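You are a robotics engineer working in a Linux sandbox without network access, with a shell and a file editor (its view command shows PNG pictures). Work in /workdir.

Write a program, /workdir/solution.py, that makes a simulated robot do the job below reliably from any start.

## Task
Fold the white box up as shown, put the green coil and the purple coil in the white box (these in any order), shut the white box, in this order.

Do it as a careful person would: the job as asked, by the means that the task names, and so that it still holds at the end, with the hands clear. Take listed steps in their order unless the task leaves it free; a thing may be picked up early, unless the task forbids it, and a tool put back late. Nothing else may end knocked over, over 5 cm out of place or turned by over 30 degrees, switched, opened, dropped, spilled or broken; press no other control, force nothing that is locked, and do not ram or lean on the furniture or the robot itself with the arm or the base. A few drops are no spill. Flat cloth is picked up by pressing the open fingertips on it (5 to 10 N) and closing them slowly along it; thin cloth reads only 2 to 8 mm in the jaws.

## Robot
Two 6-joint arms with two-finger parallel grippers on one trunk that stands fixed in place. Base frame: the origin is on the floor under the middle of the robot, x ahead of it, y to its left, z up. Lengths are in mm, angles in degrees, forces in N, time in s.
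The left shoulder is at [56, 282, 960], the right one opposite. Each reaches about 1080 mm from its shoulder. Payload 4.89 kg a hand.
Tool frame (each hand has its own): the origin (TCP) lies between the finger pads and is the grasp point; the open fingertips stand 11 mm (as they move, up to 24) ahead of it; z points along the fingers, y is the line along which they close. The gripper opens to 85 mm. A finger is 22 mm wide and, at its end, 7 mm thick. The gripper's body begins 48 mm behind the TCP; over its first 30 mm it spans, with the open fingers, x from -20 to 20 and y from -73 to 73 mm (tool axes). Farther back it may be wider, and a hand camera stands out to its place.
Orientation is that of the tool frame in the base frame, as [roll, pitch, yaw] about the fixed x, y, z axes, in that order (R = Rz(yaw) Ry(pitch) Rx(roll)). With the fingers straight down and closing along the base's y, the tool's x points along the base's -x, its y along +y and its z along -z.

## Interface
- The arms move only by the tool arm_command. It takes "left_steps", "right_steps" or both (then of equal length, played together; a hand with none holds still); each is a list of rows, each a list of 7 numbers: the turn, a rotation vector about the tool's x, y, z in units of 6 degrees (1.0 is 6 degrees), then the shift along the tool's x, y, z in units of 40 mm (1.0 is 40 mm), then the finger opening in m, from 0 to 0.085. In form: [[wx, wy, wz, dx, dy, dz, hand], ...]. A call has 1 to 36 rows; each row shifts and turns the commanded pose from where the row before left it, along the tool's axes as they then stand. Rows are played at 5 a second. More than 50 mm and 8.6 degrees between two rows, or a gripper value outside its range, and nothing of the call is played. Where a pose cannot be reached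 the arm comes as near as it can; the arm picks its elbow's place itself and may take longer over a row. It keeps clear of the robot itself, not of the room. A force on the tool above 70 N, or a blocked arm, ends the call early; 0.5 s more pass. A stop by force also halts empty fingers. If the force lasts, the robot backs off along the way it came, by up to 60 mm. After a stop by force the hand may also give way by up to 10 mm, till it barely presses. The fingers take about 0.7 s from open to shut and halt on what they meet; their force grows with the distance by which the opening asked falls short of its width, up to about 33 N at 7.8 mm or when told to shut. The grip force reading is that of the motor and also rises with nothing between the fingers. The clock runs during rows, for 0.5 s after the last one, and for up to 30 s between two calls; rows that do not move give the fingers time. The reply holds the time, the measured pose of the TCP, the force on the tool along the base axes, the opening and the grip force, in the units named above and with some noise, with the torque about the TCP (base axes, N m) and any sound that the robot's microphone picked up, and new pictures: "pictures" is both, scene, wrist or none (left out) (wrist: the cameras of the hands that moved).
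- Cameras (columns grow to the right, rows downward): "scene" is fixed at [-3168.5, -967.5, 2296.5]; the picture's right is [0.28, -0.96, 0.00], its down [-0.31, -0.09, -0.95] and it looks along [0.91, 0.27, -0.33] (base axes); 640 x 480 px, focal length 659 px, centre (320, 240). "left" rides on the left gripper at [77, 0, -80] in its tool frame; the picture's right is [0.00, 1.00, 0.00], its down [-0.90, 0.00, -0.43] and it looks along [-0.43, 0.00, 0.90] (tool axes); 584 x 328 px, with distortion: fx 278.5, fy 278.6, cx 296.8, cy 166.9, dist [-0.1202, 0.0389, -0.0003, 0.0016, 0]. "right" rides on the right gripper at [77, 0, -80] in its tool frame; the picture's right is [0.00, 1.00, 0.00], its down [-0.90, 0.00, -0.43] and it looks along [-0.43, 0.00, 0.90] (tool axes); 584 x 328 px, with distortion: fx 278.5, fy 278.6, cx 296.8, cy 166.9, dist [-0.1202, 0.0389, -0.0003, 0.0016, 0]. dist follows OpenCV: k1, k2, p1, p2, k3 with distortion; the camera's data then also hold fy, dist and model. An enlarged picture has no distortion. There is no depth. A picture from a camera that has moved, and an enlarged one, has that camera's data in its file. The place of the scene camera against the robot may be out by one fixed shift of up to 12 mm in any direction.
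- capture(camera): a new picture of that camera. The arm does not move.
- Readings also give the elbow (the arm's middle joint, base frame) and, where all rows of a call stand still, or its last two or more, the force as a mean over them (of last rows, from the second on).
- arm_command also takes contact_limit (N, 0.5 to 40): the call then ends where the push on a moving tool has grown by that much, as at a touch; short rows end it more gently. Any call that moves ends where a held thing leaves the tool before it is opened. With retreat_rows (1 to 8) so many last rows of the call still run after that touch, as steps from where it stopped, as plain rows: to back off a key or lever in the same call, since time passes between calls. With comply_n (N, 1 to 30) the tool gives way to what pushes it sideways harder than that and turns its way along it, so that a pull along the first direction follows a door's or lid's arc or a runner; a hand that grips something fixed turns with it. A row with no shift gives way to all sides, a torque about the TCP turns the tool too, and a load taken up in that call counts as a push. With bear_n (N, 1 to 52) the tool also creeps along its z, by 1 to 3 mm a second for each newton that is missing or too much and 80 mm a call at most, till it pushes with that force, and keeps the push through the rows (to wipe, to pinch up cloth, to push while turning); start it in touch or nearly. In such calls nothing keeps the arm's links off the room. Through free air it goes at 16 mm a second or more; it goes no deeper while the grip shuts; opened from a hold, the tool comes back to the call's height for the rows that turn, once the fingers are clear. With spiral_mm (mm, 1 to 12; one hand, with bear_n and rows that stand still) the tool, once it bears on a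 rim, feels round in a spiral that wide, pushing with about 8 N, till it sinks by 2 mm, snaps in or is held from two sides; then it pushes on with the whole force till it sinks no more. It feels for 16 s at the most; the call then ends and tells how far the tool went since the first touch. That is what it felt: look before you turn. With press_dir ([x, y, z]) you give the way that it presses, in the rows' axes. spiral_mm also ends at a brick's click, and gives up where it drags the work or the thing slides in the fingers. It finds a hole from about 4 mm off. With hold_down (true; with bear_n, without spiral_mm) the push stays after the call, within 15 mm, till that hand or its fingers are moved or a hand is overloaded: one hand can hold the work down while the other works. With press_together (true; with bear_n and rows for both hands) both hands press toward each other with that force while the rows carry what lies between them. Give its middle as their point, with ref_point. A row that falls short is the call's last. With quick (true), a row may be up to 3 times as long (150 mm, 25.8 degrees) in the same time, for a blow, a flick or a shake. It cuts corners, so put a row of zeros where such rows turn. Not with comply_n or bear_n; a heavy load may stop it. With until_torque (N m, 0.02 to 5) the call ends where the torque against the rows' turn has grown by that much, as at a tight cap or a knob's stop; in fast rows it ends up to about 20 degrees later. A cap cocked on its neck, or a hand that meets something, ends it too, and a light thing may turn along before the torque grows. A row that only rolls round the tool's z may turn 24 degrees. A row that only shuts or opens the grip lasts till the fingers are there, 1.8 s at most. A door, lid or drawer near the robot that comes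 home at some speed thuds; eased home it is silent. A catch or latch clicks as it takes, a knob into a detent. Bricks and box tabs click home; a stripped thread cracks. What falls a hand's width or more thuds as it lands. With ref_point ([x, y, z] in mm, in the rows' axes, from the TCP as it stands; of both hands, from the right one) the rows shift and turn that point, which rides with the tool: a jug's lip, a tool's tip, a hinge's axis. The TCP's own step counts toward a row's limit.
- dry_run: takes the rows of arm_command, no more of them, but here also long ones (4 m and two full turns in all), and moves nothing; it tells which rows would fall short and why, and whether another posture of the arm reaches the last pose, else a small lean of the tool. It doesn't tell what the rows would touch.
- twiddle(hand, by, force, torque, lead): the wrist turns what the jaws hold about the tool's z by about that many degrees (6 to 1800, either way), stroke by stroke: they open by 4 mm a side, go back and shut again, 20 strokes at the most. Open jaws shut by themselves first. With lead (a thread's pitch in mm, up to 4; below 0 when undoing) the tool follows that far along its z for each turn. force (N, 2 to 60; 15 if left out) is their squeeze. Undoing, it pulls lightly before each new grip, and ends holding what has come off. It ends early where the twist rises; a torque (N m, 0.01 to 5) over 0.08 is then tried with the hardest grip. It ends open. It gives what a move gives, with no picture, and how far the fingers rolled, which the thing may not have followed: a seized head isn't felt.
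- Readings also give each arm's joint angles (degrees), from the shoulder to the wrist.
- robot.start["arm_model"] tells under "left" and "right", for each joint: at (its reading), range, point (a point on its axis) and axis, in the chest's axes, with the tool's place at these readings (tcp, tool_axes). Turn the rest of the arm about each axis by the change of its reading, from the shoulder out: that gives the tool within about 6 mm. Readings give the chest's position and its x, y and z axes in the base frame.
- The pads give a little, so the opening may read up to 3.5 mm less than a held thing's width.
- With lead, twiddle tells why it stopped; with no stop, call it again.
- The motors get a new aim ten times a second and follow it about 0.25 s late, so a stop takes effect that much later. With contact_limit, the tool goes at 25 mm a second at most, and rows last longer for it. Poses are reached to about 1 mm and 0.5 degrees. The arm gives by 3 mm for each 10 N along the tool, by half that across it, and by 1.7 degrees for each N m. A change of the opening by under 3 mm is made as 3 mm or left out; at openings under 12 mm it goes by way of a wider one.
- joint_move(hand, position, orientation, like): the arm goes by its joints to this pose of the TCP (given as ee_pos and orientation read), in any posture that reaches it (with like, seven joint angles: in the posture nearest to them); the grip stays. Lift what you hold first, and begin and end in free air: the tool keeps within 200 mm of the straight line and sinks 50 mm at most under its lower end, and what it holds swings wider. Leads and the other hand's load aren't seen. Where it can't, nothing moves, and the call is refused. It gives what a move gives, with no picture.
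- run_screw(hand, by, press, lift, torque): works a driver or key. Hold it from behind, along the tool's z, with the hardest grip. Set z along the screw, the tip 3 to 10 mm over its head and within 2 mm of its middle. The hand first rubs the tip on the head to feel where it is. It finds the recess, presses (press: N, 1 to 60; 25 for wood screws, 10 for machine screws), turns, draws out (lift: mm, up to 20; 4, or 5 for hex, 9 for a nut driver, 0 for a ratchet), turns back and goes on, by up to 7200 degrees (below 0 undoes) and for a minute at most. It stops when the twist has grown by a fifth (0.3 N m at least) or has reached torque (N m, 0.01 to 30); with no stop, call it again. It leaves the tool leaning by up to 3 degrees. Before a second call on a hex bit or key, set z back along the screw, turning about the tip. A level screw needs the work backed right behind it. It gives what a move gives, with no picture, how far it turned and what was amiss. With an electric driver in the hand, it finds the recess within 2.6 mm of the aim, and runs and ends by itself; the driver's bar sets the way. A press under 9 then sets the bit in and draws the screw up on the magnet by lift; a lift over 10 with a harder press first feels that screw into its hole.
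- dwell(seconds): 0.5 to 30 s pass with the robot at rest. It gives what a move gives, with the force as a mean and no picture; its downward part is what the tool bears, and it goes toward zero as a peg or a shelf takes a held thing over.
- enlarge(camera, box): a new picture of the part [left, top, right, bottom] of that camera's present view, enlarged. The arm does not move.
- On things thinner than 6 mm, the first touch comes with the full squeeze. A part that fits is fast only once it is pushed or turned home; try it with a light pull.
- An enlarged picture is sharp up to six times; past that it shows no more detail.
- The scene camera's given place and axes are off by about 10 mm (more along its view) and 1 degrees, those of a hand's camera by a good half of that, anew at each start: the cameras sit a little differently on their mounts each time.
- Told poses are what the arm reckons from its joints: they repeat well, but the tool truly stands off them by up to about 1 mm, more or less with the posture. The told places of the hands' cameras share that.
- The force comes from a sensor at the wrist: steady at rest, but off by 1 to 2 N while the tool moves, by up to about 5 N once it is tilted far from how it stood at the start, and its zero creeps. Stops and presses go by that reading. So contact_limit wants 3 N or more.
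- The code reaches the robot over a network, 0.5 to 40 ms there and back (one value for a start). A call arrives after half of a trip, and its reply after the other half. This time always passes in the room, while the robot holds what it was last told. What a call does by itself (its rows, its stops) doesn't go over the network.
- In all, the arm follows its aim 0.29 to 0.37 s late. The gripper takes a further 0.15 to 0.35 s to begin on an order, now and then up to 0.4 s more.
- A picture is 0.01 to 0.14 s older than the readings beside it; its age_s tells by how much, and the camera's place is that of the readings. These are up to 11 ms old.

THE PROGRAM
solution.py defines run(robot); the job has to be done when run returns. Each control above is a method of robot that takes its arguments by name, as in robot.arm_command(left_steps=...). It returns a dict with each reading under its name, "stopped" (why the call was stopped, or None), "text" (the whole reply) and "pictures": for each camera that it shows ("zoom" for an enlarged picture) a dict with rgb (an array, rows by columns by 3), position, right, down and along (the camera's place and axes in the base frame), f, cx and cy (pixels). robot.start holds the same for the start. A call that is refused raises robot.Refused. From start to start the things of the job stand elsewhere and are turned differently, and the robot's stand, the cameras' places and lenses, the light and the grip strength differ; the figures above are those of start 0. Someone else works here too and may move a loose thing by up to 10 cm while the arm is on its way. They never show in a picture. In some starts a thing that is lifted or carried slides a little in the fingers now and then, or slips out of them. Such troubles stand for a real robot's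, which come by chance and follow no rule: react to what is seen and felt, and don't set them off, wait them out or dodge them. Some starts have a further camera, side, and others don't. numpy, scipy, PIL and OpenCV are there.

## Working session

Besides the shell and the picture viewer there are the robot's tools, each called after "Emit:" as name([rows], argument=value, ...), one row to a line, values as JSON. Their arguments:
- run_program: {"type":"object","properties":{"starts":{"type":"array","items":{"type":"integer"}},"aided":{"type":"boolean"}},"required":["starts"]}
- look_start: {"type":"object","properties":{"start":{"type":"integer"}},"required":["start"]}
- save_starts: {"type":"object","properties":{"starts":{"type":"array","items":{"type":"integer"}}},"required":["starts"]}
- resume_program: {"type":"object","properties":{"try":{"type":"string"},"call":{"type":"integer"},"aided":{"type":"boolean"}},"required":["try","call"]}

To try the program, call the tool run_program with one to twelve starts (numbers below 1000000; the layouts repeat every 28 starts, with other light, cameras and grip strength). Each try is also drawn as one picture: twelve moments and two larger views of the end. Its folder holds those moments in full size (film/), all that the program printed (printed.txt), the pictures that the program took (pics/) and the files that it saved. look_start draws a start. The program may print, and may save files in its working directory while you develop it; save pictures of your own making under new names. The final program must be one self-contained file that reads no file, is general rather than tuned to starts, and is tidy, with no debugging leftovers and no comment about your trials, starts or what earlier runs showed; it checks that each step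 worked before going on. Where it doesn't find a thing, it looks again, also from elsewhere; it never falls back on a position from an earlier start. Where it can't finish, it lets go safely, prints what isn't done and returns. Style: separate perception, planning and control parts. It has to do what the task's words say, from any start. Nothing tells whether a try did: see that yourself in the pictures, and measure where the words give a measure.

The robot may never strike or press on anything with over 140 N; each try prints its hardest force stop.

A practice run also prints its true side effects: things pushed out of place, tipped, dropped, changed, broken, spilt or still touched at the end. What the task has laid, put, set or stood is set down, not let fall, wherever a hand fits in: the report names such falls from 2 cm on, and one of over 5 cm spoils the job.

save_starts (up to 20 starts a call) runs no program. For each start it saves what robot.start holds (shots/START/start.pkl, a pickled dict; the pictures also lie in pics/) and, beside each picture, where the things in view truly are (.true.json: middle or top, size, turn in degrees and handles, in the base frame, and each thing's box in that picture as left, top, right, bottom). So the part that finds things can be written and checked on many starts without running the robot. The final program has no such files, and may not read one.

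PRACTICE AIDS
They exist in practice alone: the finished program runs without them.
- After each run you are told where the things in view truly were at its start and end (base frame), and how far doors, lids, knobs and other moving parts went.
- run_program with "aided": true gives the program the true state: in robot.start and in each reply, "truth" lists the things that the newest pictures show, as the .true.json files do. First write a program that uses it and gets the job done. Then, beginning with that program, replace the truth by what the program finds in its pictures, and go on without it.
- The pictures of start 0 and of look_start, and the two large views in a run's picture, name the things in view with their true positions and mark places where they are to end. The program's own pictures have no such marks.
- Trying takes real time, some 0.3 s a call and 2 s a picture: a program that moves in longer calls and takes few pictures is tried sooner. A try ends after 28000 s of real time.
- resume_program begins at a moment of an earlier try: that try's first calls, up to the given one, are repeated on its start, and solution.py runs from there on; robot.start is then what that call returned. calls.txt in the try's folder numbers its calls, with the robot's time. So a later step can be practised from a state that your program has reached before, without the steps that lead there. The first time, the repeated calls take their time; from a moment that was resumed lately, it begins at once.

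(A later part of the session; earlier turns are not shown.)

```bash
cd /workdir && cat src/e_skills.py
```

```text
# ------------------------------------------------------------------ skills

CLEAR = 120  # TCP height over the table at which a hand passes over the open box
ASIDE = {"left": vec(540, 450, 0), "right": vec(500, -340, 0)}


class Hands:
    """Moves that all handgrips share. self.box is where the box was last seen."""

    def __init__(self, arms):
        self.arms, self.box = arms, None

    def lift_clear(self, hand, height=CLEAR):
        self.arms.rise(hand, self.box.origin[2] + height)

    def park(self, hand):
        pose = Pose(ASIDE[hand] + (self.box.origin[2] + 260) * Z, DOWN, 85)
        if level_distance(self.arms.pose(hand).p, pose.p) > 5:
            self.lift_clear(hand, 230)
            self.arms.go(hand, pose)

    def park_both(self):
        for hand in self.highest_first():
            self.park(hand)

    def highest_first(self):
        return sorted(HANDS, key=lambda hand: -self.arms.pose(hand).p[2])

    def withdraw(self, hand):
        """Takes a hand away from wherever it was stopped; a coil in its jaws is first set down."""
        arms = self.arms
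        arms.resync(hand)
        if arms.aim[hand].grip == 0 and arms.opening(hand) > 0.6 * COIL_WIDTH:
            arms.move(hand, shifted(arms.aim[hand], -100 * Z), contact_limit=5, step=5)
        if arms.opening(hand) > 2:
            arms.move(hand, arms.aim[hand]._replace(grip=min(arms.opening(hand) + 18, 85)), settle=3)
        self.park(hand)

    def come_down(self, hand, pose, height=CLEAR):
        """Crosses over at a safe height and comes straight down to a pose, feeling for anything in the way."""
        arms, table = self.arms, self.box.origin[2]
        self.lift_clear(hand, height)
        above = shifted(pose, max(0, table + height - pose.p[2]) * Z)
        start = arms.aim[hand].p
        arms.arrive(hand, shifted(above, (start - above.p) * (0.35, 0.35, start[2] > above.p[2])), above)
        arms.go(hand, pose, contact_limit=12)

    def hold_down(self, hand, u, v):
        """Pins the card to the table with the shut fingers, leaning out of the other hand's way."""
        side = self.box.V if hand == "left" else -self.box.V
        self.come_down(hand, tips_at(self.box.at(u, v, 14), tool_axes(leaning(side, 32), side - Z)))
        self.arms.press(hand, 35, keep=True)

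    def drag(self, hand, route):
        """Slides the box along a route with the open fingertips on its base."""
        yaws = np.unwrap([box.yaw for box in route], period=360)
        poses = [tips_at(box.at(0, 5, 9), turn(Z, yaw - yaws.mean()) @ DOWN, 85) for box, yaw in zip(route, yaws)]
        self.come_down(hand, poses[0])
        self.arms.press(hand, 14)
        sink = (self.arms.aim[hand].p - poses[0].p) * Z
        self.arms.press(hand, 14, *[shifted(pose, sink) for pose in poses], step=8, swing=2)
        self.lift_clear(hand)

    def lift_edge(self, hand, hinge, outward, length, R, on_table):
        """Presses the shut fingers' side on a flat panel's edge and swings it up by friction.

        Returns the hinge as the touch has placed it and the height of the fingertips.
        """
        arms, beside = self.arms, self.beside(hinge, outward, R)
        self.come_down(hand, beside(length + 8, 6))
        if on_table:
            arms.move(hand, beside(length + 8, -6), contact_limit=4, step=1.5)
        else:
            arms.go(hand, beside(length + 8, -3), settle=2)
        zero = arms.force(hand) @ outward
        if not arms.move(hand, shifted(arms.aim[hand], -20 * outward), contact_limit=4, step=2):
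            raise Failure("no card edge where one should be")
        sag = 0.45 * (outward @ X) + 0.1  # a push along x also makes the arm give upward
        for _ in range(4):
            missing = 14 - (arms.force(hand) @ outward - zero)
            if missing < 2:
                break
            arms.go(hand, shifted(arms.aim[hand], -missing / 2.6 * (outward + sag * Z)), step=2.5, settle=2)
        start, edge = arms.aim[hand], arms.pose(hand).p
        radius = length - (edge - start.p) @ outward - 1
        arms.go(hand, *[shifted(start, outward * (radius * cos(a) - radius - 1) + Z * radius * sin(a))
                        for a in range(4, 49, 4)])
        return hinge + outward * ((edge - beside(length, 0).p) @ outward), arms.aim[hand].p[2] - beside(0, 0).p[2]

    @staticmethod
    def beside(hinge, outward, R):
        """Poses of the upright shut fingers, by the gap from a hinge to their side and the height of their tips."""
        return lambda gap, height: tips_at(hinge + outward * (gap + 11) + height * Z, R)

    def fold(self, hand, hinge, outward, length, angle, R, now=0, on_table=True):
        """Folds a panel over from the angle at which it stands now, and lets the crease set."""
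        arms, lever = self.arms, length - 10
        if now < 30:
            hinge, lowest = self.lift_edge(hand, hinge, outward, length, R, on_table)
        else:
            lowest = length * sin(min(now, 62)) - 12
            self.come_down(hand, self.beside(hinge, outward, R)(length + 8, lowest))
        beside = self.beside(hinge, outward, R)

        def pushing(a):
            if a <= 90:
                return beside(length * cos(a) + 1.5 * sin(a), max(lowest, length * sin(a) - 8.5))
            return beside(lever * cos(a) + 1.5 * sin(a), 1.5 + lever * sin(a) - 1.5 * cos(a))

        arms.go(hand, *map(pushing, np.linspace(62, angle, 14)))
        arms.wait(8)
        arms.go(hand, *map(pushing, np.linspace(angle, 70, 8)))
        self.lift_clear(hand)

    def clamp_pose(self, grip):
        """The jaws astride the finished front wall, with the hand leaning toward the robot."""
        box = self.box
        return tips_at(box.at(-28, -73.1, 33), tool_axes(leaning(-box.U, 50), -box.U - Z))._replace(grip=grip)

    def clamp_front(self):
        self.come_down("right", self.clamp_pose(30))
        self.arms.set_grip("right", 0)
        if not 6 < self.arms.opening("right") < 13:
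            raise Failure("the front wall is not in the jaws")

    def unclamp_front(self):
        arms = self.arms
        arms.set_grip("right", 30)
        arms.go("right", shifted(arms.aim["right"], -70 * arms.aim["right"].R[:, 2]))


class TraySkills(Hands):
    """Handgrips that make the tray."""

    def fold_side(self, which, angle, now):
        box, a = self.box, SIGNS[which]
        self.fold("left", box.at(a * 76.5, 35), a * box.U, 51, angle, DOWN, now, on_table=a > 0)

    def fold_ear(self, hand, which, end, side, angle):
        """Sweeps an ear of a side that stands at an angle round into the box."""
        box, a, b = self.box, SIGNS[which], SIGNS[end]
        up, inward = box.way(a * cos(side), 0, sin(side)), box.way(-a * sin(side), 0, cos(side))

        def pushing(ear):
            along, normal = b * box.V * cos(ear) + inward * sin(ear), b * box.V * sin(ear) - inward * cos(ear)
            R = tool_axes(-Z - normal * np.interp(ear, [60, 120], [0, 0.14]), -box.U)
            thickness = 1.5 - (FINGER_HULL @ R.T @ normal).min()
            return tips_at(box.at(a * 76.5, b * 73.2, 1.5) + 13 * up + 42 * along + thickness * normal, R)

        self.come_down(hand, pushing(-45))
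        self.arms.go(hand, *map(pushing, np.linspace(-45, angle, 22)), settle=2)
        self.arms.go(hand, *map(pushing, np.linspace(angle, 60, 10)))
        self.lift_clear(hand)

    def on_inner_wall(self, wall, roll, along):
        """A point on the inner wall's outer face and its normal, by the front wall's angle and the roll over its top."""
        way = lambda a: self.box.way(0, -cos(a), sin(a))
        normal = way(wall + roll - 90)
        return (self.box.at(0, -76.5, 1.5) + 51.2 * way(wall) + 6.8 * way(wall + roll / 2)
                + along * way(wall + roll) + 1.5 * normal), normal

    def raise_front(self, hand):
        """Creases the front wall and the inner wall so that they stay up far enough to get behind them."""
        arms, box = self.arms, self.box
        R = tool_axes(-Z, -box.V)
        self.lift_edge(hand, box.at(0, -131.2), -box.V, 51.5, R, on_table=True)

        def pushing(wall, roll):
            if wall + roll < 90:
                point = self.on_inner_wall(wall, roll, 48.1)[0] - 12 * Z
            else:
                point = self.on_inner_wall(wall, roll, 36)[0]
            return tips_at(point - 11 * box.V, R)

        arms.go(hand, *[pushing(wall, 46) for wall in range(8, 93, 6)], pushing(92, 53), pushing(92, 60), settle=3)
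        arms.go(hand, *[pushing(*angles) for angles in np.linspace((92, 60), (25, 10), 12)])

    def hold_back_ears(self, hand):
        """Holds the box by the tops of its back ears, and draws these together to stand the sides upright."""
        arms, box = self.arms, self.box
        self.come_down(hand, tips_at(box.at(0, 76, 64), tool_axes(-Z, box.V), 85))
        arms.press(hand, 8)
        arms.press(hand, 20, arms.aim[hand]._replace(grip=74), settle=8, keep=True)

    def rolling(self, wall, roll, grip=None):
        """The inner finger against the inner wall while the outer finger backs the front wall."""
        box = self.box
        lean = min(35, (180 - roll) / 2)
        R, inward = tool_axes(leaning(-box.V, lean), -box.U), box.way(0, cos(lean), sin(lean))
        point, normal = self.on_inner_wall(wall, roll, np.interp(roll, [90, 150], [35, 32]))
        tip = point - min((inward * y - R[:, 2] * z for y, z in FINGER_SIDE), key=lambda corner: corner @ normal)
        grip = grip or (box.local(tip)[1] + 78) / cos(lean)
        return tips_at(tip - inward * grip / 2, R, grip)

    def roll_front(self, hand):
        """Stands the front wall up and rolls the inner wall over the front ears, till both are between the jaws."""
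        arms, wide = self.arms, self.rolling(90, 90).grip
        start = self.rolling(26, 5, wide)
        self.come_down(hand, shifted(start, -60 * start.R[:, 2]))
        arms.go(hand, *[self.rolling(*angles, wide) for angles in np.linspace((26, 5), (90, 30), 12)],
                *[self.rolling(90, roll, wide) for roll in range(35, 91, 5)], settle=2)
        for rolls in (range(94, 131, 4), range(134, 151, 4), range(153, 166, 3), range(168, 177, 2)):
            arms.go(hand, *[self.rolling(90, roll) for roll in rolls], settle=2)

    def bear_on_top(self, hand, newtons):
        """Pushes the hand down till it bears with a force or something clicks."""
        arms = self.arms
        for _ in range(12):
            missing = newtons - arms.force(hand)[2]
            if missing < 2 or "click" in arms.sounds:
                return
            if arms.move(hand, shifted(arms.aim[hand], -min(missing / 2.3, 6) * Z), step=3, settle=2):
                return

    def lock_front(self):
        """Drives the inner wall's tabs home: the right jaws bring them over their slots, the left hand presses."""
        arms, box = self.arms, self.box
        arms.go("right", self.clamp_pose(13), settle=2)
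        self.lift_clear("left")
        arms.sounds = ""
        for u in (22, 8, 35):
            self.come_down("left", tips_at(box.at(u, -69, 64), tool_axes(-Z, box.V)), 100)
            self.bear_on_top("left", 35)
            arms.set_grip("right", 0)
            arms.set_grip("right", 14)
            self.bear_on_top("left", 64)
            arms.set_grip("right", 0)
            self.lift_clear("left", 100)
            if "click" in arms.sounds:
                return
            arms.set_grip("right", 13)
        raise Failure("the tabs did not click home")


class LidSkills(Hands):
    """Handgrips on the lid."""

    def fold_flap(self, angle, now):
        box = self.box
        self.fold("left", box.at(0, 270.5), box.V, 42.5, angle, tool_axes(-Z, box.V), now)

    def fold_wing(self, which, angle, now):
        box, a = self.box, SIGNS[which]
        self.fold("left", box.at(a * 72, 222), a * box.U, 43, angle, DOWN, now, on_table=a > 0)

    def on_lid(self, wall, lid, along, inward, u=0):
        """A point on the lid when the back wall and the lid are folded by these angles."""
        box = self.box
        way = lambda a: box.way(0, cos(a), sin(a))
        return box.at(u, 76.5, 1.5) + 51.2 * way(wall) + along * way(wall + lid) + inward * way(wall + lid + 90)

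    def raise_lid(self, hand):
        """Stands the back wall and the lid up by the far wing and lets the crease set."""
        arms, box = self.arms, self.box

        def holding(wall, grip=0, back=0):
            lengthwise, inward = box.way(0, cos(wall), sin(wall)), box.way(0, -sin(wall), cos(wall))
            wing = inward * cos(7) - box.U * sin(7)
            R = tool_axes(-wing * cos(50) - lengthwise * sin(50), lengthwise)
            return Pose(self.on_lid(wall, 0, 85, 0, 72) + 22 * wing - R[:, 2] * (12 + back), R, grip)

        self.come_down(hand, holding(0, 26, 50))
        arms.go(hand, holding(0, 26), contact_limit=12)
        arms.set_grip(hand, 0)
        arms.go(hand, *map(holding, np.linspace(6, 90, 15)))
        arms.wait(6)
        arms.go(hand, *map(holding, np.linspace(84, 48, 7)))
        arms.set_grip(hand, 26)
        arms.go(hand, holding(48, 26, 70))

    def behind_lid(self, point, lean, grip=0):
        """The hand leaning back, with the tip of its front finger's pad on a point."""
        box = self.box
        R = tool_axes(leaning(box.V, lean), -box.U)
        return tips_at(point + grip / 2 * box.way(0, cos(lean), -sin(lean)), R, grip)

    def pushing_lid(self, wall, lid, along, grip=0, lean=25):
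        """The front finger against the outside of the lid, or against its free end while it leans far back."""
        slope = 180 - wall - lid - lean
        if slope > 90:
            R = self.behind_lid(self.box.origin, lean).R
            back = self.box.way(0, cos(lean), -sin(lean))
            return self.behind_lid(self.on_lid(wall, lid, 143, 0) + (143 - along) * R[:, 2] + 14.5 * back, lean)
        bulge = max(y * sin(slope) - z * cos(slope) for y, z in FINGER_SIDE)
        return self.behind_lid(self.on_lid(wall, lid, along, -1.5 - bulge), lean, grip)

    def straddling(self, lid):
        """The open hand with one fingertip behind the back wall and the other on the lid."""
        slope, grip = 90 - lid, np.interp(lid, [52, 70, 90], [80, 74, 68])
        lean = slope + np.degrees(np.arcsin((1.5 - 2.5 * sin(slope) + 14 * cos(slope)) / grip))
        return self.behind_lid(self.box.at(0, 79, 38.7) - grip * self.box.way(0, cos(lean), -sin(lean)), lean, grip)

    def in_front(self, point):
        """The shut fingers, leaning forward, against a point from the front."""
        return touching(point, -self.box.V, tool_axes(leaning(-self.box.V, 55), -self.box.U))

    def on_flap(self, lid, flap):
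        along, outward = (self.box.way(0, cos(90 + lid + a), sin(90 + lid + a)) for a in (flap, flap - 90))
        return self.in_front(self.on_lid(90, lid, 143, 0) + 26 * along + 1.5 * outward)

    def bring_lid_over(self):
        """Pushes the lid up and over the clamped tray, and ends astride the lid and the back wall."""
        arms, stations = self.arms, [(28, 0), (60, 3), (85, 8), (90, 35), (90, 52)]
        self.come_down("left", self.pushing_lid(*stations[0], 124), 210)
        arms.go("left", *[self.pushing_lid(*angles, 124) for a, b in zip(stations, stations[1:])
                          for angles in np.linspace(a, b, 6)[1:]], settle=2)
        arms.go("left", self.pushing_lid(90, 52, 67), step=10)
        arms.go("left", *[self.pushing_lid(90, 52, 67, grip) for grip in range(8, 81, 8)], settle=3)
        arms.go("left", self.pushing_lid(90, 52, 68, 80, 38), self.straddling(52), self.straddling(54), settle=2)

    def tuck_flap(self):
        """The left hand lowers the lid while the right hand steers the flap in behind the front wall."""
        arms, box = self.arms, self.box
        front = lambda v, w: self.in_front(box.at(0, v, w))
        arms.go("right", shifted(arms.aim["right"], -100 * box.V))
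        arms.arrive("right", front(-115, 28))
        arms.go("right", front(-78, 28), step=6, settle=2)
        arms.go("left", *map(self.straddling, (58, 64, 70)), settle=2)
        arms.go("right", front(-100, 28), front(-100, 85), self.on_flap(70, 55))
        arms.go("right", *[self.on_flap(70, flap) for flap in range(62, 111, 6)], settle=2)
        arms.go("right", self.on_flap(73, 113), settle=2)
        for lid in (76, 83):
            arms.go("left", self.straddling(lid), settle=2)
        arms.go("right", front(-100, 70), front(-160, 70))
        for lid in (86, 90, 91):
            arms.go("left", self.straddling(lid), settle=2)
        arms.wait(6)
        arms.go("left", shifted(arms.aim["left"], 15 * Z + 3 * box.V), step=4)


class CoilSkills(Hands):
    """Handgrips on a coil. Its place is the point of the floor under its middle."""

    CARRY = 66  # height at which a coil passes over the walls

    @staticmethod
    def around(place, R, grip=85):
        """The hand with the lowest corner of its pads just above the floor when they are shut on the coil."""
        lowest = (finger_reach(COIL_WIDTH) * R[2, 2] - 11 * abs(R[2, 0])) * Z
        ahead = 8 * R[:, 2] * (1, 1, 0)
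        return Pose(place + 3 * Z - lowest - ahead, R, grip)

    def hover_over(self, hand, place, R):
        self.come_down(hand, shifted(self.around(place, R), 105 * Z), 130)

    def holds_coil(self, hand):
        return self.arms.opening(hand) > 0.6 * COIL_WIDTH

    def pick_coil(self, hand, place, R):
        arms, pose = self.arms, self.around(place, R)
        arms.go(hand, shifted(pose, 60 * Z), settle=1)
        arms.go(hand, pose, contact_limit=8)
        arms.set_grip(hand, 0)
        if not self.holds_coil(hand):
            raise Failure("the jaws shut on nothing")

    def carry_coil(self, hand, place, R):
        """Brings the held coil to a place and sets it down there by touch."""
        arms, pose = self.arms, self.around(place, R, 0)
        height = self.box.origin[2] + self.CARRY - place[2]
        arms.go(hand, shifted(arms.aim[hand], (pose.p[2] + height - arms.aim[hand].p[2]) * Z))
        if self.holds_coil(hand):
            arms.go(hand, shifted(pose, height * Z), settle=1)
        if self.holds_coil(hand):
            arms.move(hand, shifted(pose, -6 * Z), contact_limit=5, step=5)
        if not self.holds_coil(hand):
            raise Failure("the coil slipped out of the jaws")
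        if arms.pose(hand).p[2] > pose.p[2] + 18:
            raise Failure("the coil came down on something")
        arms.set_grip(hand, 70)
        self.lift_clear(hand, 130)


class Skills(TraySkills, LidSkills, CoilSkills):
    """All handgrips."""
```

```bash
cd /workdir && cat src/d_planning.py src/f_job.py
```

```text
# ---------------------------------------------------------------- planning

UPRIGHT_REACH = 905  # from an arm's base, with the fingers straight down at the table


def working_place(edge, height):
    """Where both arms reach all round the box while its near panels jut over the table's edge."""
    y = 100
    edge_x = edge[0] + edge[1] * y
    return BoxFrame(np.clip(720, edge_x + 55, edge_x + 90), y, height, 0)


def is_at(box, goal, distance, angle):
    return level_distance(box.origin, goal.origin) < distance and abs(box.yaw - goal.yaw) < angle


def drag_route(box, goal, edge):
    """The box's places on its way to a goal. A large turn is made at the table's edge, where there is room."""
    start, end = box.at(0, BLANK_MIDDLE), goal.at(0, BLANK_MIDDLE)
    yaw = box.yaw - 360 if box.yaw > 120 else box.yaw
    stations = [vec(*start, yaw), vec(*end, goal.yaw)]
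    if abs(yaw) > 60:
        pivot = vec(edge[0] + edge[1] * end[1] + 55, *end[1:])
        stations[1:1] = vec(*pivot, yaw), vec(*pivot, goal.yaw)
    route = []
    for a, b in zip(stations, stations[1:]):
        for *middle, angle in np.linspace(a, b, 2 + int(level_distance(a, b) / 20 + abs(a[3] - b[3]) / 5)):
            route.append(BoxFrame(*(middle - turn(Z, angle) @ (BLANK_MIDDLE * Y)), angle))
    return route


def in_the_way(point, route, extra=0):
    """Whether a coil there is swept by the blank on its route, or by the hands at work at its end."""
    def near(box, margin):
        u, v, _ = box.local(point)
        return abs(u) < 128 + margin and abs(v - BLANK_MIDDLE) < 250 + margin

    return any(near(box, 50 + extra) for box in route) or near(route[-1], 85 + extra)


def spot_aside(coil, others, hand, route, edge, is_bare):
    """The nearest free spot to which a hand can bring a coil and where the right hand can take it from above."""
    spots = [vec(edge[0] + x, y, coil[2]) for x in range(50, 301, 15) for y in range(-215, 100, 15)]
    for spot in sorted(spots, key=lambda each: level_distance(each, coil)):
        if (all(level_distance(spot, ARM_BASES[each]) < UPRIGHT_REACH - 15 for each in (hand, "right"))
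                and all(level_distance(spot, other) > 110 for other in others)
                and not in_the_way(spot, route, 10)
                and (level_distance(spot, coil) < 80 or is_bare(spot))):
            return spot
    raise Failure("there is no free spot for a coil")


def coil_grasp(coil, others, box, walls):
    """The hand and tool axes with which to take a coil, and by how much the hand has to lean to reach it."""
    def lean_needed(hand):
        distance = level_distance(coil, ARM_BASES[hand])
        return next((lean for lean in (0, 10, 20, 30, 40)
                     if distance < UPRIGHT_REACH + 242 * sin(lean) - 100 * (1 - cos(lean))), 45 + distance / 1e4)

    hand = "right" if lean_needed("right") <= lean_needed("left") + 10 else "left"
    lean, inward = int(lean_needed(hand)), (ARM_BASES[hand] - coil) * (1, 1, 0)
    if lean:
        return hand, tool_axes(leaning(inward, lean), inward), lean

    def room(yaw):
        """The gap between the open fingers and what is nearest to them, as far as it matters."""
        fingers = [coil + side * 49 * turn(Z, yaw) @ Y for side in (1, -1)]
        gaps = [level_distance(finger, other) - COIL_WIDTH / 2 for finger in fingers for other in others]
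        gaps += [abs(abs(box.local(finger)[:2]).max() - 74) - 5 for finger in fingers if walls]
        return min([25, *gaps])

    return hand, turn(Z, max((0, 30, -30, 60, -60, 90, -90), key=room)) @ DOWN, 0


def place_in_box(box, others):
    """The place on the box's floor that is farthest from what is in it already."""
    places = [box.at(u, 3, 3) for u in (32, -32)]
    return max(places, key=lambda place: min([200, *[level_distance(place, other) for other in others]]))


def is_in_box(box, coil):
    return abs(box.local(coil)[:2]).max() < 55

# --------------------------------------------------------------------- job

TRIES = 4
SURVEY_POINTS = (((600, 230), (600, -150)), ((680, 330), (680, -50)), ((520, 130), (520, -250)))
GOOD_SUPPORT = 0.7  # share of the box's silhouette that the picture has to bear out


class Scene:
    """What is known of the table, the box and the coils, and the looks that keep it up to date."""

    def __init__(self, arms, skills):
        self.arms, self.skills, self.eyes = arms, skills, Eyes(arms)
        self.folds, self.springy, self.coils = {}, set(), {}
        self.edge, self.overview = None, []

    @property
    def box(self):
        return self.skills.box

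    def survey(self):
        """Finds the flat blank, the table's edge and the coils."""
        height = max(self.arms.pose(hand).p[2] for hand in HANDS) + 120
        for points in SURVEY_POINTS:
            for hand, point in zip(HANDS, points):
                self.arms.rise(hand, height)
                self.arms.go(hand, Pose(vec(*point, height), DOWN, 85), settle=2)
            self.overview = [self.eyes.take(hand) for hand in HANDS]
            self.skills.box = search_box(self.overview[0], {}, vec(800, 150), range(0, 360, 4), range(680, 801, 30))
            if self.study(self.overview):
                self.edge = find_table_edge(self.overview, self.box.origin[2])
                for colour in COIL_HUES:
                    self.search_coil(colour, self.overview[::-1])
                return
        raise Failure("the box was not found")

    def study(self, views=()):
        """Fits the flat blank, the table's height and the cameras' mounts to views from several sides."""
        views = list(views)
        for hand, other in zip(HANDS, HANDS[::-1]):
            self.skills.park(other)
            views += [self.eyes.look(hand, self.box.at(0, BLANK_MIDDLE), yaw, tilt)
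                      for yaw, tilt in ((65, 0), (0, 8), (-65, 0), (0, -25))]
        self.skills.park("right")
        sighting = fit_box(views, self.box, {}, calibrate=True)
        if sighting.support > GOOD_SUPPORT:
            self.skills.box, self.eyes.mounts = sighting.box, sighting.mounts
        return sighting.support > GOOD_SUPPORT

    def watch(self, hand, v=40, *fresh):
        """Looks at the box from above and updates its place and folds; fresh folds may stand at any angle."""
        for distance in (340, 430, 280):
            view = self.eyes.look(hand, self.box.at(0, v), tilt=10, distance=distance)
            box = self.box
            for _ in range(3):
                sighting = fit_box([view], box, self.folds, sorted(self.springy))
                if fresh:
                    folds = {**sighting.folds, **{name: search_fold(view, sighting.box, self.folds, name) for name in fresh}}
                    sighting = fit_box([view], sighting.box, folds, sorted(self.springy))
                if sighting.support > GOOD_SUPPORT:
                    self.skills.box, self.folds = sighting.box, sighting.folds
                    return view
                box = search_box(view, self.folds, box.origin, range(0, 360, 4), [box.origin[2]])
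        raise Failure("the box was not found")

    def expect(self, name, angle):
        self.folds[name] = angle
        self.springy.add(name)

    def note_coil(self, view, colour):
        place = find_coil(view, colour, self.box.origin[2])
        if place is not None:
            self.coils[colour] = place + 3 * Z * is_in_box(self.box, place)
        return place is not None

    def search_coil(self, colour, views=()):
        if any(self.note_coil(view, colour) for view in views):
            return
        last = [("right", self.coils[colour][:2])] if colour in self.coils else []
        for hand, point in (*last, ("right", (780, -150)), ("right", (950, -50)), ("left", self.box.origin[:2]),
                            ("left", (950, 150)), ("left", (750, 350))):
            self.skills.park(other_hand(hand))
            if self.note_coil(self.eyes.look(hand, vec(*point, self.box.origin[2]), distance=400), colour):
                return
        raise Failure(f"the {colour} coil was not found")

    def other_coils(self, colour):
        return [place for each, place in self.coils.items() if each != colour]


class Job:
    """The steps of the job. Each is checked, and tried again after a new look if it fails."""

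    def __init__(self, robot):
        self.arms = Arms(robot)
        self.skills = Skills(self.arms)
        self.scene = Scene(self.arms, self.skills)
        self.pinned = None

    def steps(self):
        return [
            ("find the box and the coils", self.scene.survey),
            ("slide the blank into reach", self.lay_out),
            ("fold the far side", lambda: self.make_side("far")),
            ("fold the near side", lambda: self.make_side("near")),
            ("fold the back ears", lambda: self.make_ears("left", "back")),
            ("fold the front ears", lambda: self.make_ears("right", "front")),
            ("raise the front wall", self.raise_front),
            ("roll and lock the front wall", self.lock_front),
            ("fold the lid's flap", self.make_flap),
            ("fold the far wing", lambda: self.make_wing("far")),
            ("fold the near wing", lambda: self.make_wing("near")),
            ("raise the lid", self.raise_lid),
            ("put the coils in the box", self.fill),
            ("shut the box", self.shut),
        ]

    def attempt(self, step):
        for tries_left in reversed(range(TRIES)):
            try:
                if tries_left < TRIES - 1:
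                    self.recover()
                return step()
            except Failure as failure:
                if not tries_left:
                    raise
                print(f"Trying again: {failure}.")

    def recover(self):
        self.let_go()
        if self.scene.edge:
            self.scene.watch("left", 40, *self.scene.springy)
            self.slide_into_reach(25, 5)

    def let_go(self):
        """Sets down what is held and takes both hands away."""
        self.pinned = None
        if self.scene.box:
            for hand in self.skills.highest_first():
                self.skills.withdraw(hand)

    def pin(self, hand, u, v):
        """Has one hand hold the box down, and makes sure that it is where it was thought to be."""
        if self.pinned != (hand, u, v):
            if not self.pinned or self.pinned[0] != hand:
                self.skills.park_both()
            self.pinned, before = None, self.scene.box
            self.skills.hold_down(hand, u, v)
            self.scene.watch(other_hand(hand), v + (70 if hand == "right" else -70))
            if not is_at(self.scene.box, before, 12, 5):
                raise Failure("the box has moved")
            self.pinned = hand, u, v

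    # Laying out

    def slide_into_reach(self, distance, angle):
        scene = self.scene
        goal = working_place(scene.edge, scene.box.origin[2])
        for _ in range(8):
            if is_at(scene.box, goal, distance, angle):
                return
            route = drag_route(scene.box, goal, scene.edge)
            blocking = [colour for colour in self.coils_by_distance()
                        if in_the_way(scene.coils[colour], route) and not self.is_packed(colour)]
            if blocking:
                self.move_aside(blocking[0], route)
            else:
                self.skills.park("right")
                self.skills.drag("left", route)
                self.skills.box = route[-1]
            self.skills.park("right")
            scene.watch("left")
        raise Failure("the box does not slide into place")

    def lay_out(self):
        self.slide_into_reach(7, 2.5)
        if not self.scene.study():
            raise Failure("the blank is not where it was left")
        route = [working_place(self.scene.edge, self.scene.box.origin[2])]
        for colour in self.coils_by_distance():
            self.scene.search_coil(colour)
            if in_the_way(self.scene.coils[colour], route, -5):
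                self.move_aside(colour, route)

    # Folding

    def crease(self, name, fold, v, wanted, least):
        """Overfolds a panel till it springs back to no less than the least angle."""
        scene, angle = self.scene, min(wanted / 0.58, 165)
        for _ in range(3):
            fold(angle, scene.folds.get(name, 0))
            scene.expect(name, wanted)
            scene.watch("left", v, name)
            if scene.folds[name] >= least:
                return
            if scene.folds[name] > 30:
                angle = min(angle + (wanted - scene.folds[name]) / 0.6, 170)
        raise Failure(f"the {name} does not stay up")

    def make_side(self, which):
        self.pin("right", -12 * SIGNS[which], -20)
        self.crease(f"{which} side", lambda *angles: self.skills.fold_side(which, *angles), 50, 90, 76)

    def make_ears(self, hand, end):
        scene = self.scene
        self.pin(other_hand(hand), 0, -20 * SIGNS[end])
        names = [f"{which} {end} ear" for which in ("far", "near")]
        for which, name in zip(("far", "near"), names):
            if scene.folds.get(name, 0) < 60:
                self.skills.fold_ear(hand, which, end, scene.folds[f"{which} side"], 162)
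                scene.expect(name, 84)
        scene.watch(hand, 50 * SIGNS[end], *names)
        if min(scene.folds[name] for name in names) < 60:
            raise Failure(f"a {end} ear is not folded in")

    def raise_front(self):
        scene = self.scene
        self.pin("left", 0, 20)
        self.skills.raise_front("right")
        scene.expect("front wall", 40)
        scene.expect("inner wall", 20)
        scene.watch("right", -50, "front wall")
        if scene.folds["front wall"] < 20:
            raise Failure("the front wall does not stay up")

    def lock_front(self):
        scene, skills = self.scene, self.skills
        self.pinned = None
        skills.park("right")
        skills.hold_back_ears("left")
        skills.roll_front("right")
        skills.lock_front()
        skills.unclamp_front()
        tray = [name for name in PANELS if "side" in name or "ear" in name] + ["front wall", "wall top", "inner wall"]
        scene.folds.update(dict.fromkeys(tray, 90))
        scene.springy.clear()
        skills.park_both()
        scene.watch("left")

    def make_flap(self):
        self.pin("right", 0, 150)
        self.crease("flap", self.skills.fold_flap, 220, 71, 55)

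    def make_wing(self, which):
        self.pin("right", 0, 150)
        self.crease(f"{which} wing", lambda *angles: self.skills.fold_wing(which, *angles), 220, 97, 85)

    def raise_lid(self):
        scene, skills = self.scene, self.skills
        self.pinned = None
        skills.park_both()
        scene.watch("left", 60)
        skills.park("left")
        skills.clamp_front()
        skills.raise_lid("left")
        skills.unclamp_front()
        skills.park_both()
        scene.expect("back wall", 41)
        scene.watch("left", 60, "back wall")
        if scene.folds["back wall"] < 22:
            raise Failure("the lid does not stay up")

    # Coils

    def coils_by_distance(self):
        return sorted(self.scene.coils, key=lambda colour: level_distance(self.scene.coils[colour], ARM_BASES["right"]))

    def is_packed(self, colour):
        return "wall top" in self.scene.folds and is_in_box(self.scene.box, self.scene.coils[colour])

    def approach(self, colour):
        """Brings a hand over a coil and sees from there that the coil is still under it."""
        scene = self.scene
        for _ in range(5):
            place = scene.coils[colour]
            hand, R, lean = coil_grasp(place, scene.other_coils(colour), scene.box, bool(scene.folds))
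            self.skills.park(other_hand(hand))
            self.skills.hover_over(hand, place, R)
            if not scene.note_coil(scene.eyes.take(hand), colour):
                scene.search_coil(colour)
            elif level_distance(scene.coils[colour], place) < 12:
                return hand, R, lean
        raise Failure(f"the {colour} coil does not stay in its place")

    def move_aside(self, colour, route):
        scene = self.scene
        hand, R, _ = self.approach(colour)
        spot = spot_aside(scene.coils[colour], scene.other_coils(colour), hand, route, scene.edge,
                          lambda point: is_bare_table(scene.overview, point, 40))
        self.skills.pick_coil(hand, scene.coils[colour], R)
        self.skills.carry_coil(hand, spot, R)
        scene.coils[colour] = spot

    def pack(self, colour):
        scene, skills = self.scene, self.skills
        hand, R, lean = self.approach(colour)
        if lean or hand != "right":
            self.move_aside(colour, [scene.box])
            hand, R, lean = self.approach(colour)
        place = place_in_box(scene.box, scene.other_coils(colour))
        skills.pick_coil(hand, scene.coils[colour], R)
        skills.carry_coil(hand, place, scene.box.axes @ DOWN)
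        scene.coils[colour] = place

    def fill(self):
        scene = self.scene
        for colour in self.coils_by_distance():
            if not self.is_packed(colour):
                self.pack(colour)
                self.skills.park("right")
                if not scene.note_coil(scene.watch("left", 20), colour) or not self.is_packed(colour):
                    scene.search_coil(colour)
                    raise Failure(f"the {colour} coil is not in the box")

    # Shutting

    def shut(self):
        scene, skills = self.scene, self.skills
        skills.park("left")
        skills.clamp_front()
        skills.bring_lid_over()
        skills.unclamp_front()
        skills.tuck_flap()
        skills.park("right")
        for name in ("back wall", "lid", "flap"):
            scene.expect(name, 90)
        scene.watch("left", 0, "back wall", "lid")
        if abs(scene.folds["back wall"] + scene.folds["lid"] - 180) > 15:
            raise Failure("the lid sprang open")


def run(robot):
    job = Job(robot)
    steps = job.steps()
    for index, (_, step) in enumerate(steps):
        try:
            job.attempt(step)
        except (Failure, robot.Refused) as failure:
            print(f"Stopped: {failure}. Not done: " + "; ".join(name for name, _ in steps[index:]) + ".")
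            break
    else:
        print("The box is folded, holds both coils and is shut.")
    job.let_go()
```

```bash
cd /workdir && cat src/c_perception.py
```

```text
# -------------------------------------------------------------- perception

CELL = 4  # mm per pixel of a map of the table
MAP_X, MAP_Y = np.meshgrid(np.arange(400., 1200, CELL), np.arange(-500., 800, CELL), indexing="ij")
COIL_HUES = {"green": (70, 180), "purple": (245, 345)}
EDGE_GLOW = 0.3  # pixels by which white card looks larger than it is
Sighting = namedtuple("Sighting", "box folds support mounts")


def sample(image, pixels):
    """The image at any array of pixel positions."""
    flat = pixels.reshape(len(pixels), -1, 2).astype(np.float32)
    return cv2.remap(image, flat, None, cv2.INTER_LINEAR, borderMode=cv2.BORDER_REPLICATE).reshape(pixels.shape[:-1])


class View:
    """A picture of a hand's camera. mount is how that camera sits off its told place."""

    def __init__(self, hand, picture, poses, mount):
        self.hand, self.picture, self.mount = hand, picture, mount
        self.spheres = [np.concatenate(part) for part in zip(*map(hand_spheres, poses))]
        self.rgb = picture["rgb"].astype(np.float32)
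        red, least = self.rgb[..., 0], self.rgb.min(axis=2)
        self.wood = (red > 50) & (self.rgb[..., 2] < 0.7 * red)
        tint = np.median(least[self.wood] / red[self.wood]) if self.wood.any() else 0.5
        self.card = cv2.GaussianBlur(least - tint * red, (0, 0), 0.6)  # zero on wood, whether lit or shaded
        self.card /= np.percentile(self.card, 98)

    def place(self):
        told = np.column_stack([self.picture[axis] for axis in ("right", "down", "along")])
        return (self.picture["position"] + told @ self.mount[:3],
                told @ Rotation.from_rotvec(self.mount[3:], degrees=True).as_matrix())

    def lens(self):
        c = self.picture
        return (np.array([[c["f"], 0, c["cx"]], [0, c.get("fy", c["f"]), c["cy"]], [0, 0, 1]]),
                vec(*c.get("dist", [0] * 5)))

    def project(self, points):
        (position, axes), (K, (k1, k2, p1, p2, k3)) = self.place(), self.lens()
        local = (points - position) @ axes
        x, y = np.moveaxis(np.clip(local[..., :2] / np.maximum(local[..., 2:], 1), -3, 3), -1, 0)
        r = x * x + y * y
        scale = 1 + r * (k1 + r * (k2 + r * k3))
        return np.stack([K[0, 0] * (x * scale + 2 * p1 * x * y + p2 * (r + 2 * x * x)) + K[0, 2],
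                         K[1, 1] * (y * scale + 2 * p2 * x * y + p1 * (r + 2 * y * y)) + K[1, 2]], axis=-1)

    def cast(self, points, height):
        """Where the lines of sight through these points meet a level."""
        eye = self.place()[0]
        return eye + (points - eye) * (eye[2] - height) / (eye[2] - points[..., 2:])

    def unproject(self, pixel, height):
        eye, axes = self.place()
        ray = cv2.undistortPoints(vec(*pixel).reshape(1, 1, 2), *self.lens()).ravel()
        return self.cast(eye + axes @ vec(*ray, 1), height)

    def sees(self, points, margin=4):
        """Which points are in the picture and behind neither hand."""
        eye, pixels = self.place()[0], self.project(points)
        seen = np.all((pixels > margin) & (pixels < vec(*self.card.shape[::-1]) - 1 - margin), axis=-1)
        length = np.linalg.norm(points - eye, axis=-1)
        rays = (points - eye) / length[..., None]
        for centre, radius in zip(self.spheres[0] - eye, self.spheres[1]):
            seen &= np.linalg.norm(rays * np.clip(rays @ centre, 0, length)[..., None] - centre, axis=-1) > radius
        return seen

    def slopes(self, image, height, blur):
        """How the image changes along x and y on the map of a level; zero where that is not seen."""
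        points = np.stack([MAP_X, MAP_Y, np.full_like(MAP_X, height)], axis=-1)
        seen = cv2.erode(self.sees(points).astype(np.uint8), np.ones((3, 3)))
        slopes = np.clip(np.gradient(cv2.GaussianBlur(sample(image, self.project(points)), (0, 0), 0.7)), -0.2, 0.2)
        return [cv2.GaussianBlur(slope * seen, (0, 0), blur) for slope in slopes]


def search_box(view, folds, near, yaws, heights):
    """The rough place of the box: where the picture turns to card all round its outline."""
    best, size = (-np.inf, None), 95
    for height in heights:
        along_x, along_y = view.slopes(view.card, height, 1.5)
        inflow = -(np.gradient(along_x, axis=0) + np.gradient(along_y, axis=1))
        inflow = np.pad(inflow, size).astype(np.float32)
        for yaw in yaws:
            box, shape = BoxFrame(*near[:2], height, yaw), np.zeros((2 * size + 1,) * 2, np.float32)
            for corners in panel_corners(box, folds):
                cells = (view.cast(corners, height) - box.origin)[:, 1::-1] / CELL + size
                cv2.fillPoly(shape, [np.round(cells).astype(np.int32)], 1)
            _, score, _, (column, row) = cv2.minMaxLoc(cv2.matchTemplate(inflow, shape, cv2.TM_CCORR))
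            if score > best[0]:
                best = score, BoxFrame(MAP_X[row, column], MAP_Y[row, column], height, yaw)
    return best[1]


class Outline:
    """Points on the box's silhouette in a view, and the picture's edges next to them."""

    def __init__(self, view, box, folds, reach):
        self.view, self.points, normals = view, {}, []
        places, covered = panel_places(box, folds), np.zeros(view.card.shape, np.uint8)
        for name, panel in PANELS.items():
            R, p = places[name]
            facing = np.sign((view.place()[0] - p) @ R[:, 2])
            corners = panel.corners + 1.5 * facing * Z
            rim = np.concatenate([np.linspace(a, b, 2 * count + 1)[1::2]
                                  for a, b in zip(corners, np.roll(corners, -1, axis=0))
                                  if (count := int(np.linalg.norm(b - a) / 5))])
            pixels = view.project(rim @ R.T + p)
            cv2.fillPoly(covered, [np.round(pixels * 8).astype(np.int32)], 1, shift=3)
            self.points[name] = rim, pixels
        self.names, self.flat, self.normals, self.edges, self.found = self.match(places, covered, reach)

    def match(self, places, covered, reach):
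        parts = []
        for name, (rim, pixels) in self.points.items():
            before, after = pixels - np.roll(pixels, 1, axis=0), np.roll(pixels, -1, axis=0) - pixels
            before, after = (d / (np.linalg.norm(d, axis=1)[:, None] + 1e-9) for d in (before, after))
            normals = (before + after)[:, ::-1] * (0.5, -0.5)
            ahead, behind = (sample(covered, pixels + 3 * side * normals) for side in (1, -1))
            normals[ahead > behind] *= -1
            keep = (ahead != behind) & (np.sum(before * after, axis=1) > 0.98)
            keep &= self.view.sees(rim @ places[name][0].T + places[name][1])
            parts.append((np.full(keep.sum(), name), rim[keep], pixels[keep], normals[keep]))
        names, flat, pixels, normals = map(np.concatenate, zip(*parts))
        if not len(names):
            return names, flat, normals, pixels, np.zeros(0, bool)
        offsets = np.arange(-reach - 1, reach + 1.1, 0.25)
        profile = sample(self.view.card, pixels[:, None] + offsets[:, None] * normals[:, None])
        drop, offsets = profile[:, :-8] - profile[:, 8:], offsets[4:-4]
        peak = np.argmax(drop * (1 - 0.3 * (offsets / reach) ** 2), axis=1)
        strength = drop[np.arange(len(peak)), peak]
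        weights = np.maximum(drop - 0.6 * strength[:, None], 0) * (abs(offsets - offsets[peak, None]) < 1.6) + 1e-9
        edges = pixels + normals * (weights @ offsets / weights.sum(axis=1) - EDGE_GLOW)[:, None]
        return names, flat, normals, edges, (strength > 0.12) & (abs(offsets[peak]) < reach)

    def misses(self, places):
        """How far the picture's edges lie off the silhouette, in pixels."""
        points = np.empty_like(self.flat)
        for name in PANELS:
            mine = self.names == name
            points[mine] = self.flat[mine] @ places[name][0].T + places[name][1]
        return np.sum((self.edges - self.view.project(points)) * self.normals, axis=1)

    def hits(self, places, tolerance=1.5):
        return self.found & (abs(self.misses(places)) < tolerance)


def fit_box(views, box, folds, loose=(), calibrate=False):
    """Fits the box's place and the loose folds to the views; if asked, the table's height and the mounts too."""
    mounts = {view.hand: view.mount for view in views}
    start = vec(*box.origin, box.yaw, *[folds[name] for name in loose], *np.concatenate(list(mounts.values())))
    spread = vec(50, 50, 30 * calibrate, 20, *[15] * len(loose), *[5, 5, 15, 0.7, 0.7, 0.7] * len(mounts))
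    spread[4 + len(loose):] *= calibrate
    free = spread > 0

    def unpack(steps):
        values = start.copy()
        values[free] += steps * spread[free]
        mounts.update(zip(mounts, values[4 + len(loose):].reshape(-1, 6)))
        for view in views:
            view.mount = mounts[view.hand]
        return BoxFrame(*values[:4]), {**folds, **dict(zip(loose, values[4:]))}

    def residuals(steps):
        places = panel_places(*unpack(steps))
        misses = np.concatenate([outline.misses(places)[outline.found] for outline in outlines])
        return np.concatenate([misses / (1 + (misses / tolerance) ** 2) ** 0.35, steps])

    steps = np.zeros(free.sum())
    for reach in (20, 12, 6, 3, 3) if calibrate else (10, 6, 3, 3):
        outlines, tolerance = [Outline(view, *unpack(steps), reach) for view in views], reach / 5
        steps = least_squares(residuals, steps, method="lm", diff_step=1e-4, max_nfev=8 * (len(steps) + 1)).x
    box, folds = unpack(steps)
    places = panel_places(box, folds)
    hits = np.concatenate([outline.hits(places) for outline in outlines])
    return Sighting(box, folds, hits.sum() / max(len(hits), 50), mounts)


def search_fold(view, box, folds, name):
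    """The rough angle of one fold; of angles that look alike, the one nearest to what is expected."""
    def score(angle):
        trial = {**folds, name: angle}
        hits = Outline(view, box, trial, 3).hits(panel_places(box, trial), 2.5)
        return 0.3 * hits.sum() - np.sum(~hits) - 0.04 * abs(angle - folds[name])

    return max(range(0, 125, 5), key=score)


def find_table_edge(views, height):
    """The table's near edge, as x at y = 0 and slope: the longest step from dark floor to wood."""
    rise = sum(view.slopes(np.log(view.rgb[..., 0] + 10), height, 0.5)[0] for view in views)
    ys, xs, best = np.arange(-200., 600, 2 * CELL), np.arange(450., 800), (-np.inf, 0, 0)
    for slope in np.arange(-0.15, 0.15, 0.005):
        rows, columns = np.broadcast_arrays(xs[:, None] + slope * ys - MAP_X[0, 0], ys - MAP_Y[0, 0])
        scores = sample(rise, np.stack([columns, rows], axis=-1) / CELL).mean(axis=1)
        best = max(best, (scores.max(), xs[scores.argmax()], slope))
    return best[1:]


def is_bare_table(views, point, radius):
    """Whether a view shows nothing but table round a point."""
    patch = point + np.array([(r * cos(a), r * sin(a), 0) for r in (radius / 2, radius) for a in range(0, 360, 30)])
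    return any(view.sees(patch).all() and sample(view.wood.astype(np.float32), view.project(patch)).mean() > 0.9
               for view in views)


def find_coil(view, colour, floor):
    """The point on a level on which the coil of a colour lies, or None."""
    hue, saturation, value = cv2.split(cv2.cvtColor(cv2.GaussianBlur(view.rgb, (0, 0), 0.8), cv2.COLOR_RGB2HSV))
    low, high = COIL_HUES[colour]
    mask = ((hue > low) & (hue < high) & (saturation > 0.22) & (value > 12)).astype(np.uint8)
    count, labels = cv2.connectedComponents(cv2.morphologyEx(mask, cv2.MORPH_OPEN, np.ones((3, 3))))
    coil = np.array([(25 * cos(a), 25 * sin(a), w) for a in range(0, 360, 15) for w in (15, COIL_HEIGHT)])
    found = []
    for label in range(1, count):
        pixels = np.argwhere(labels == label)[:, ::-1].astype(np.float32)
        blob = cv2.moments(cv2.convexHull(pixels))
        if blob["m00"] < 60 or len(pixels) < 0.4 * blob["m00"]:
            continue
        centre = aim = vec(blob["m10"], blob["m01"]) / blob["m00"]
        for _ in range(4):
            place = view.unproject(aim, floor)
            model = cv2.moments(cv2.convexHull(view.project(place + coil).astype(np.float32)))
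            aim = aim + centre - vec(model["m10"], model["m01"]) / max(model["m00"], 1)
        share = blob["m00"] / max(model["m00"], 1)
        if 0.4 < share < 1.7:
            found.append((abs(np.log(share)), place))
    return min(found, key=lambda each: each[0])[1] if found else None


class Eyes:
    """Points the hands' cameras and takes their pictures."""

    CAMERA, SIGHT = vec(77, 0, -80), vec(-sin(18), 0, cos(18))  # in tool axes; the sight clears the fingers

    def __init__(self, arms):
        self.arms = arms
        self.mounts = {hand: np.zeros(6) for hand in HANDS}

    def take(self, hand):
        picture = self.arms.robot.capture(camera=hand)["pictures"][hand]
        return View(hand, picture, [self.arms.pose(each) for each in HANDS], self.mounts[hand])

    def look(self, hand, target, yaw=0, tilt=0, distance=360):
        """A view of a target, from nearer to the arm's base where the wanted viewpoint is too far out."""
        R = turn(Z, yaw) @ turn(Y, tilt) @ DOWN
        eye = target - distance * R @ self.SIGHT
        outward = (eye - ARM_BASES[hand]) * (1, 1, 0)
        eye -= unit(outward) * max(0, np.linalg.norm(outward) - 720)
        R = Rotation.from_rotvec(np.cross(R @ self.SIGHT, unit(target - eye))).as_matrix() @ R
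        pose = Pose(eye - R @ self.CAMERA, R, 85)
        self.arms.rise(hand, min(pose.p[2], target[2] + 240))
        self.arms.go(hand, pose, settle=2)
        return self.take(hand)
```

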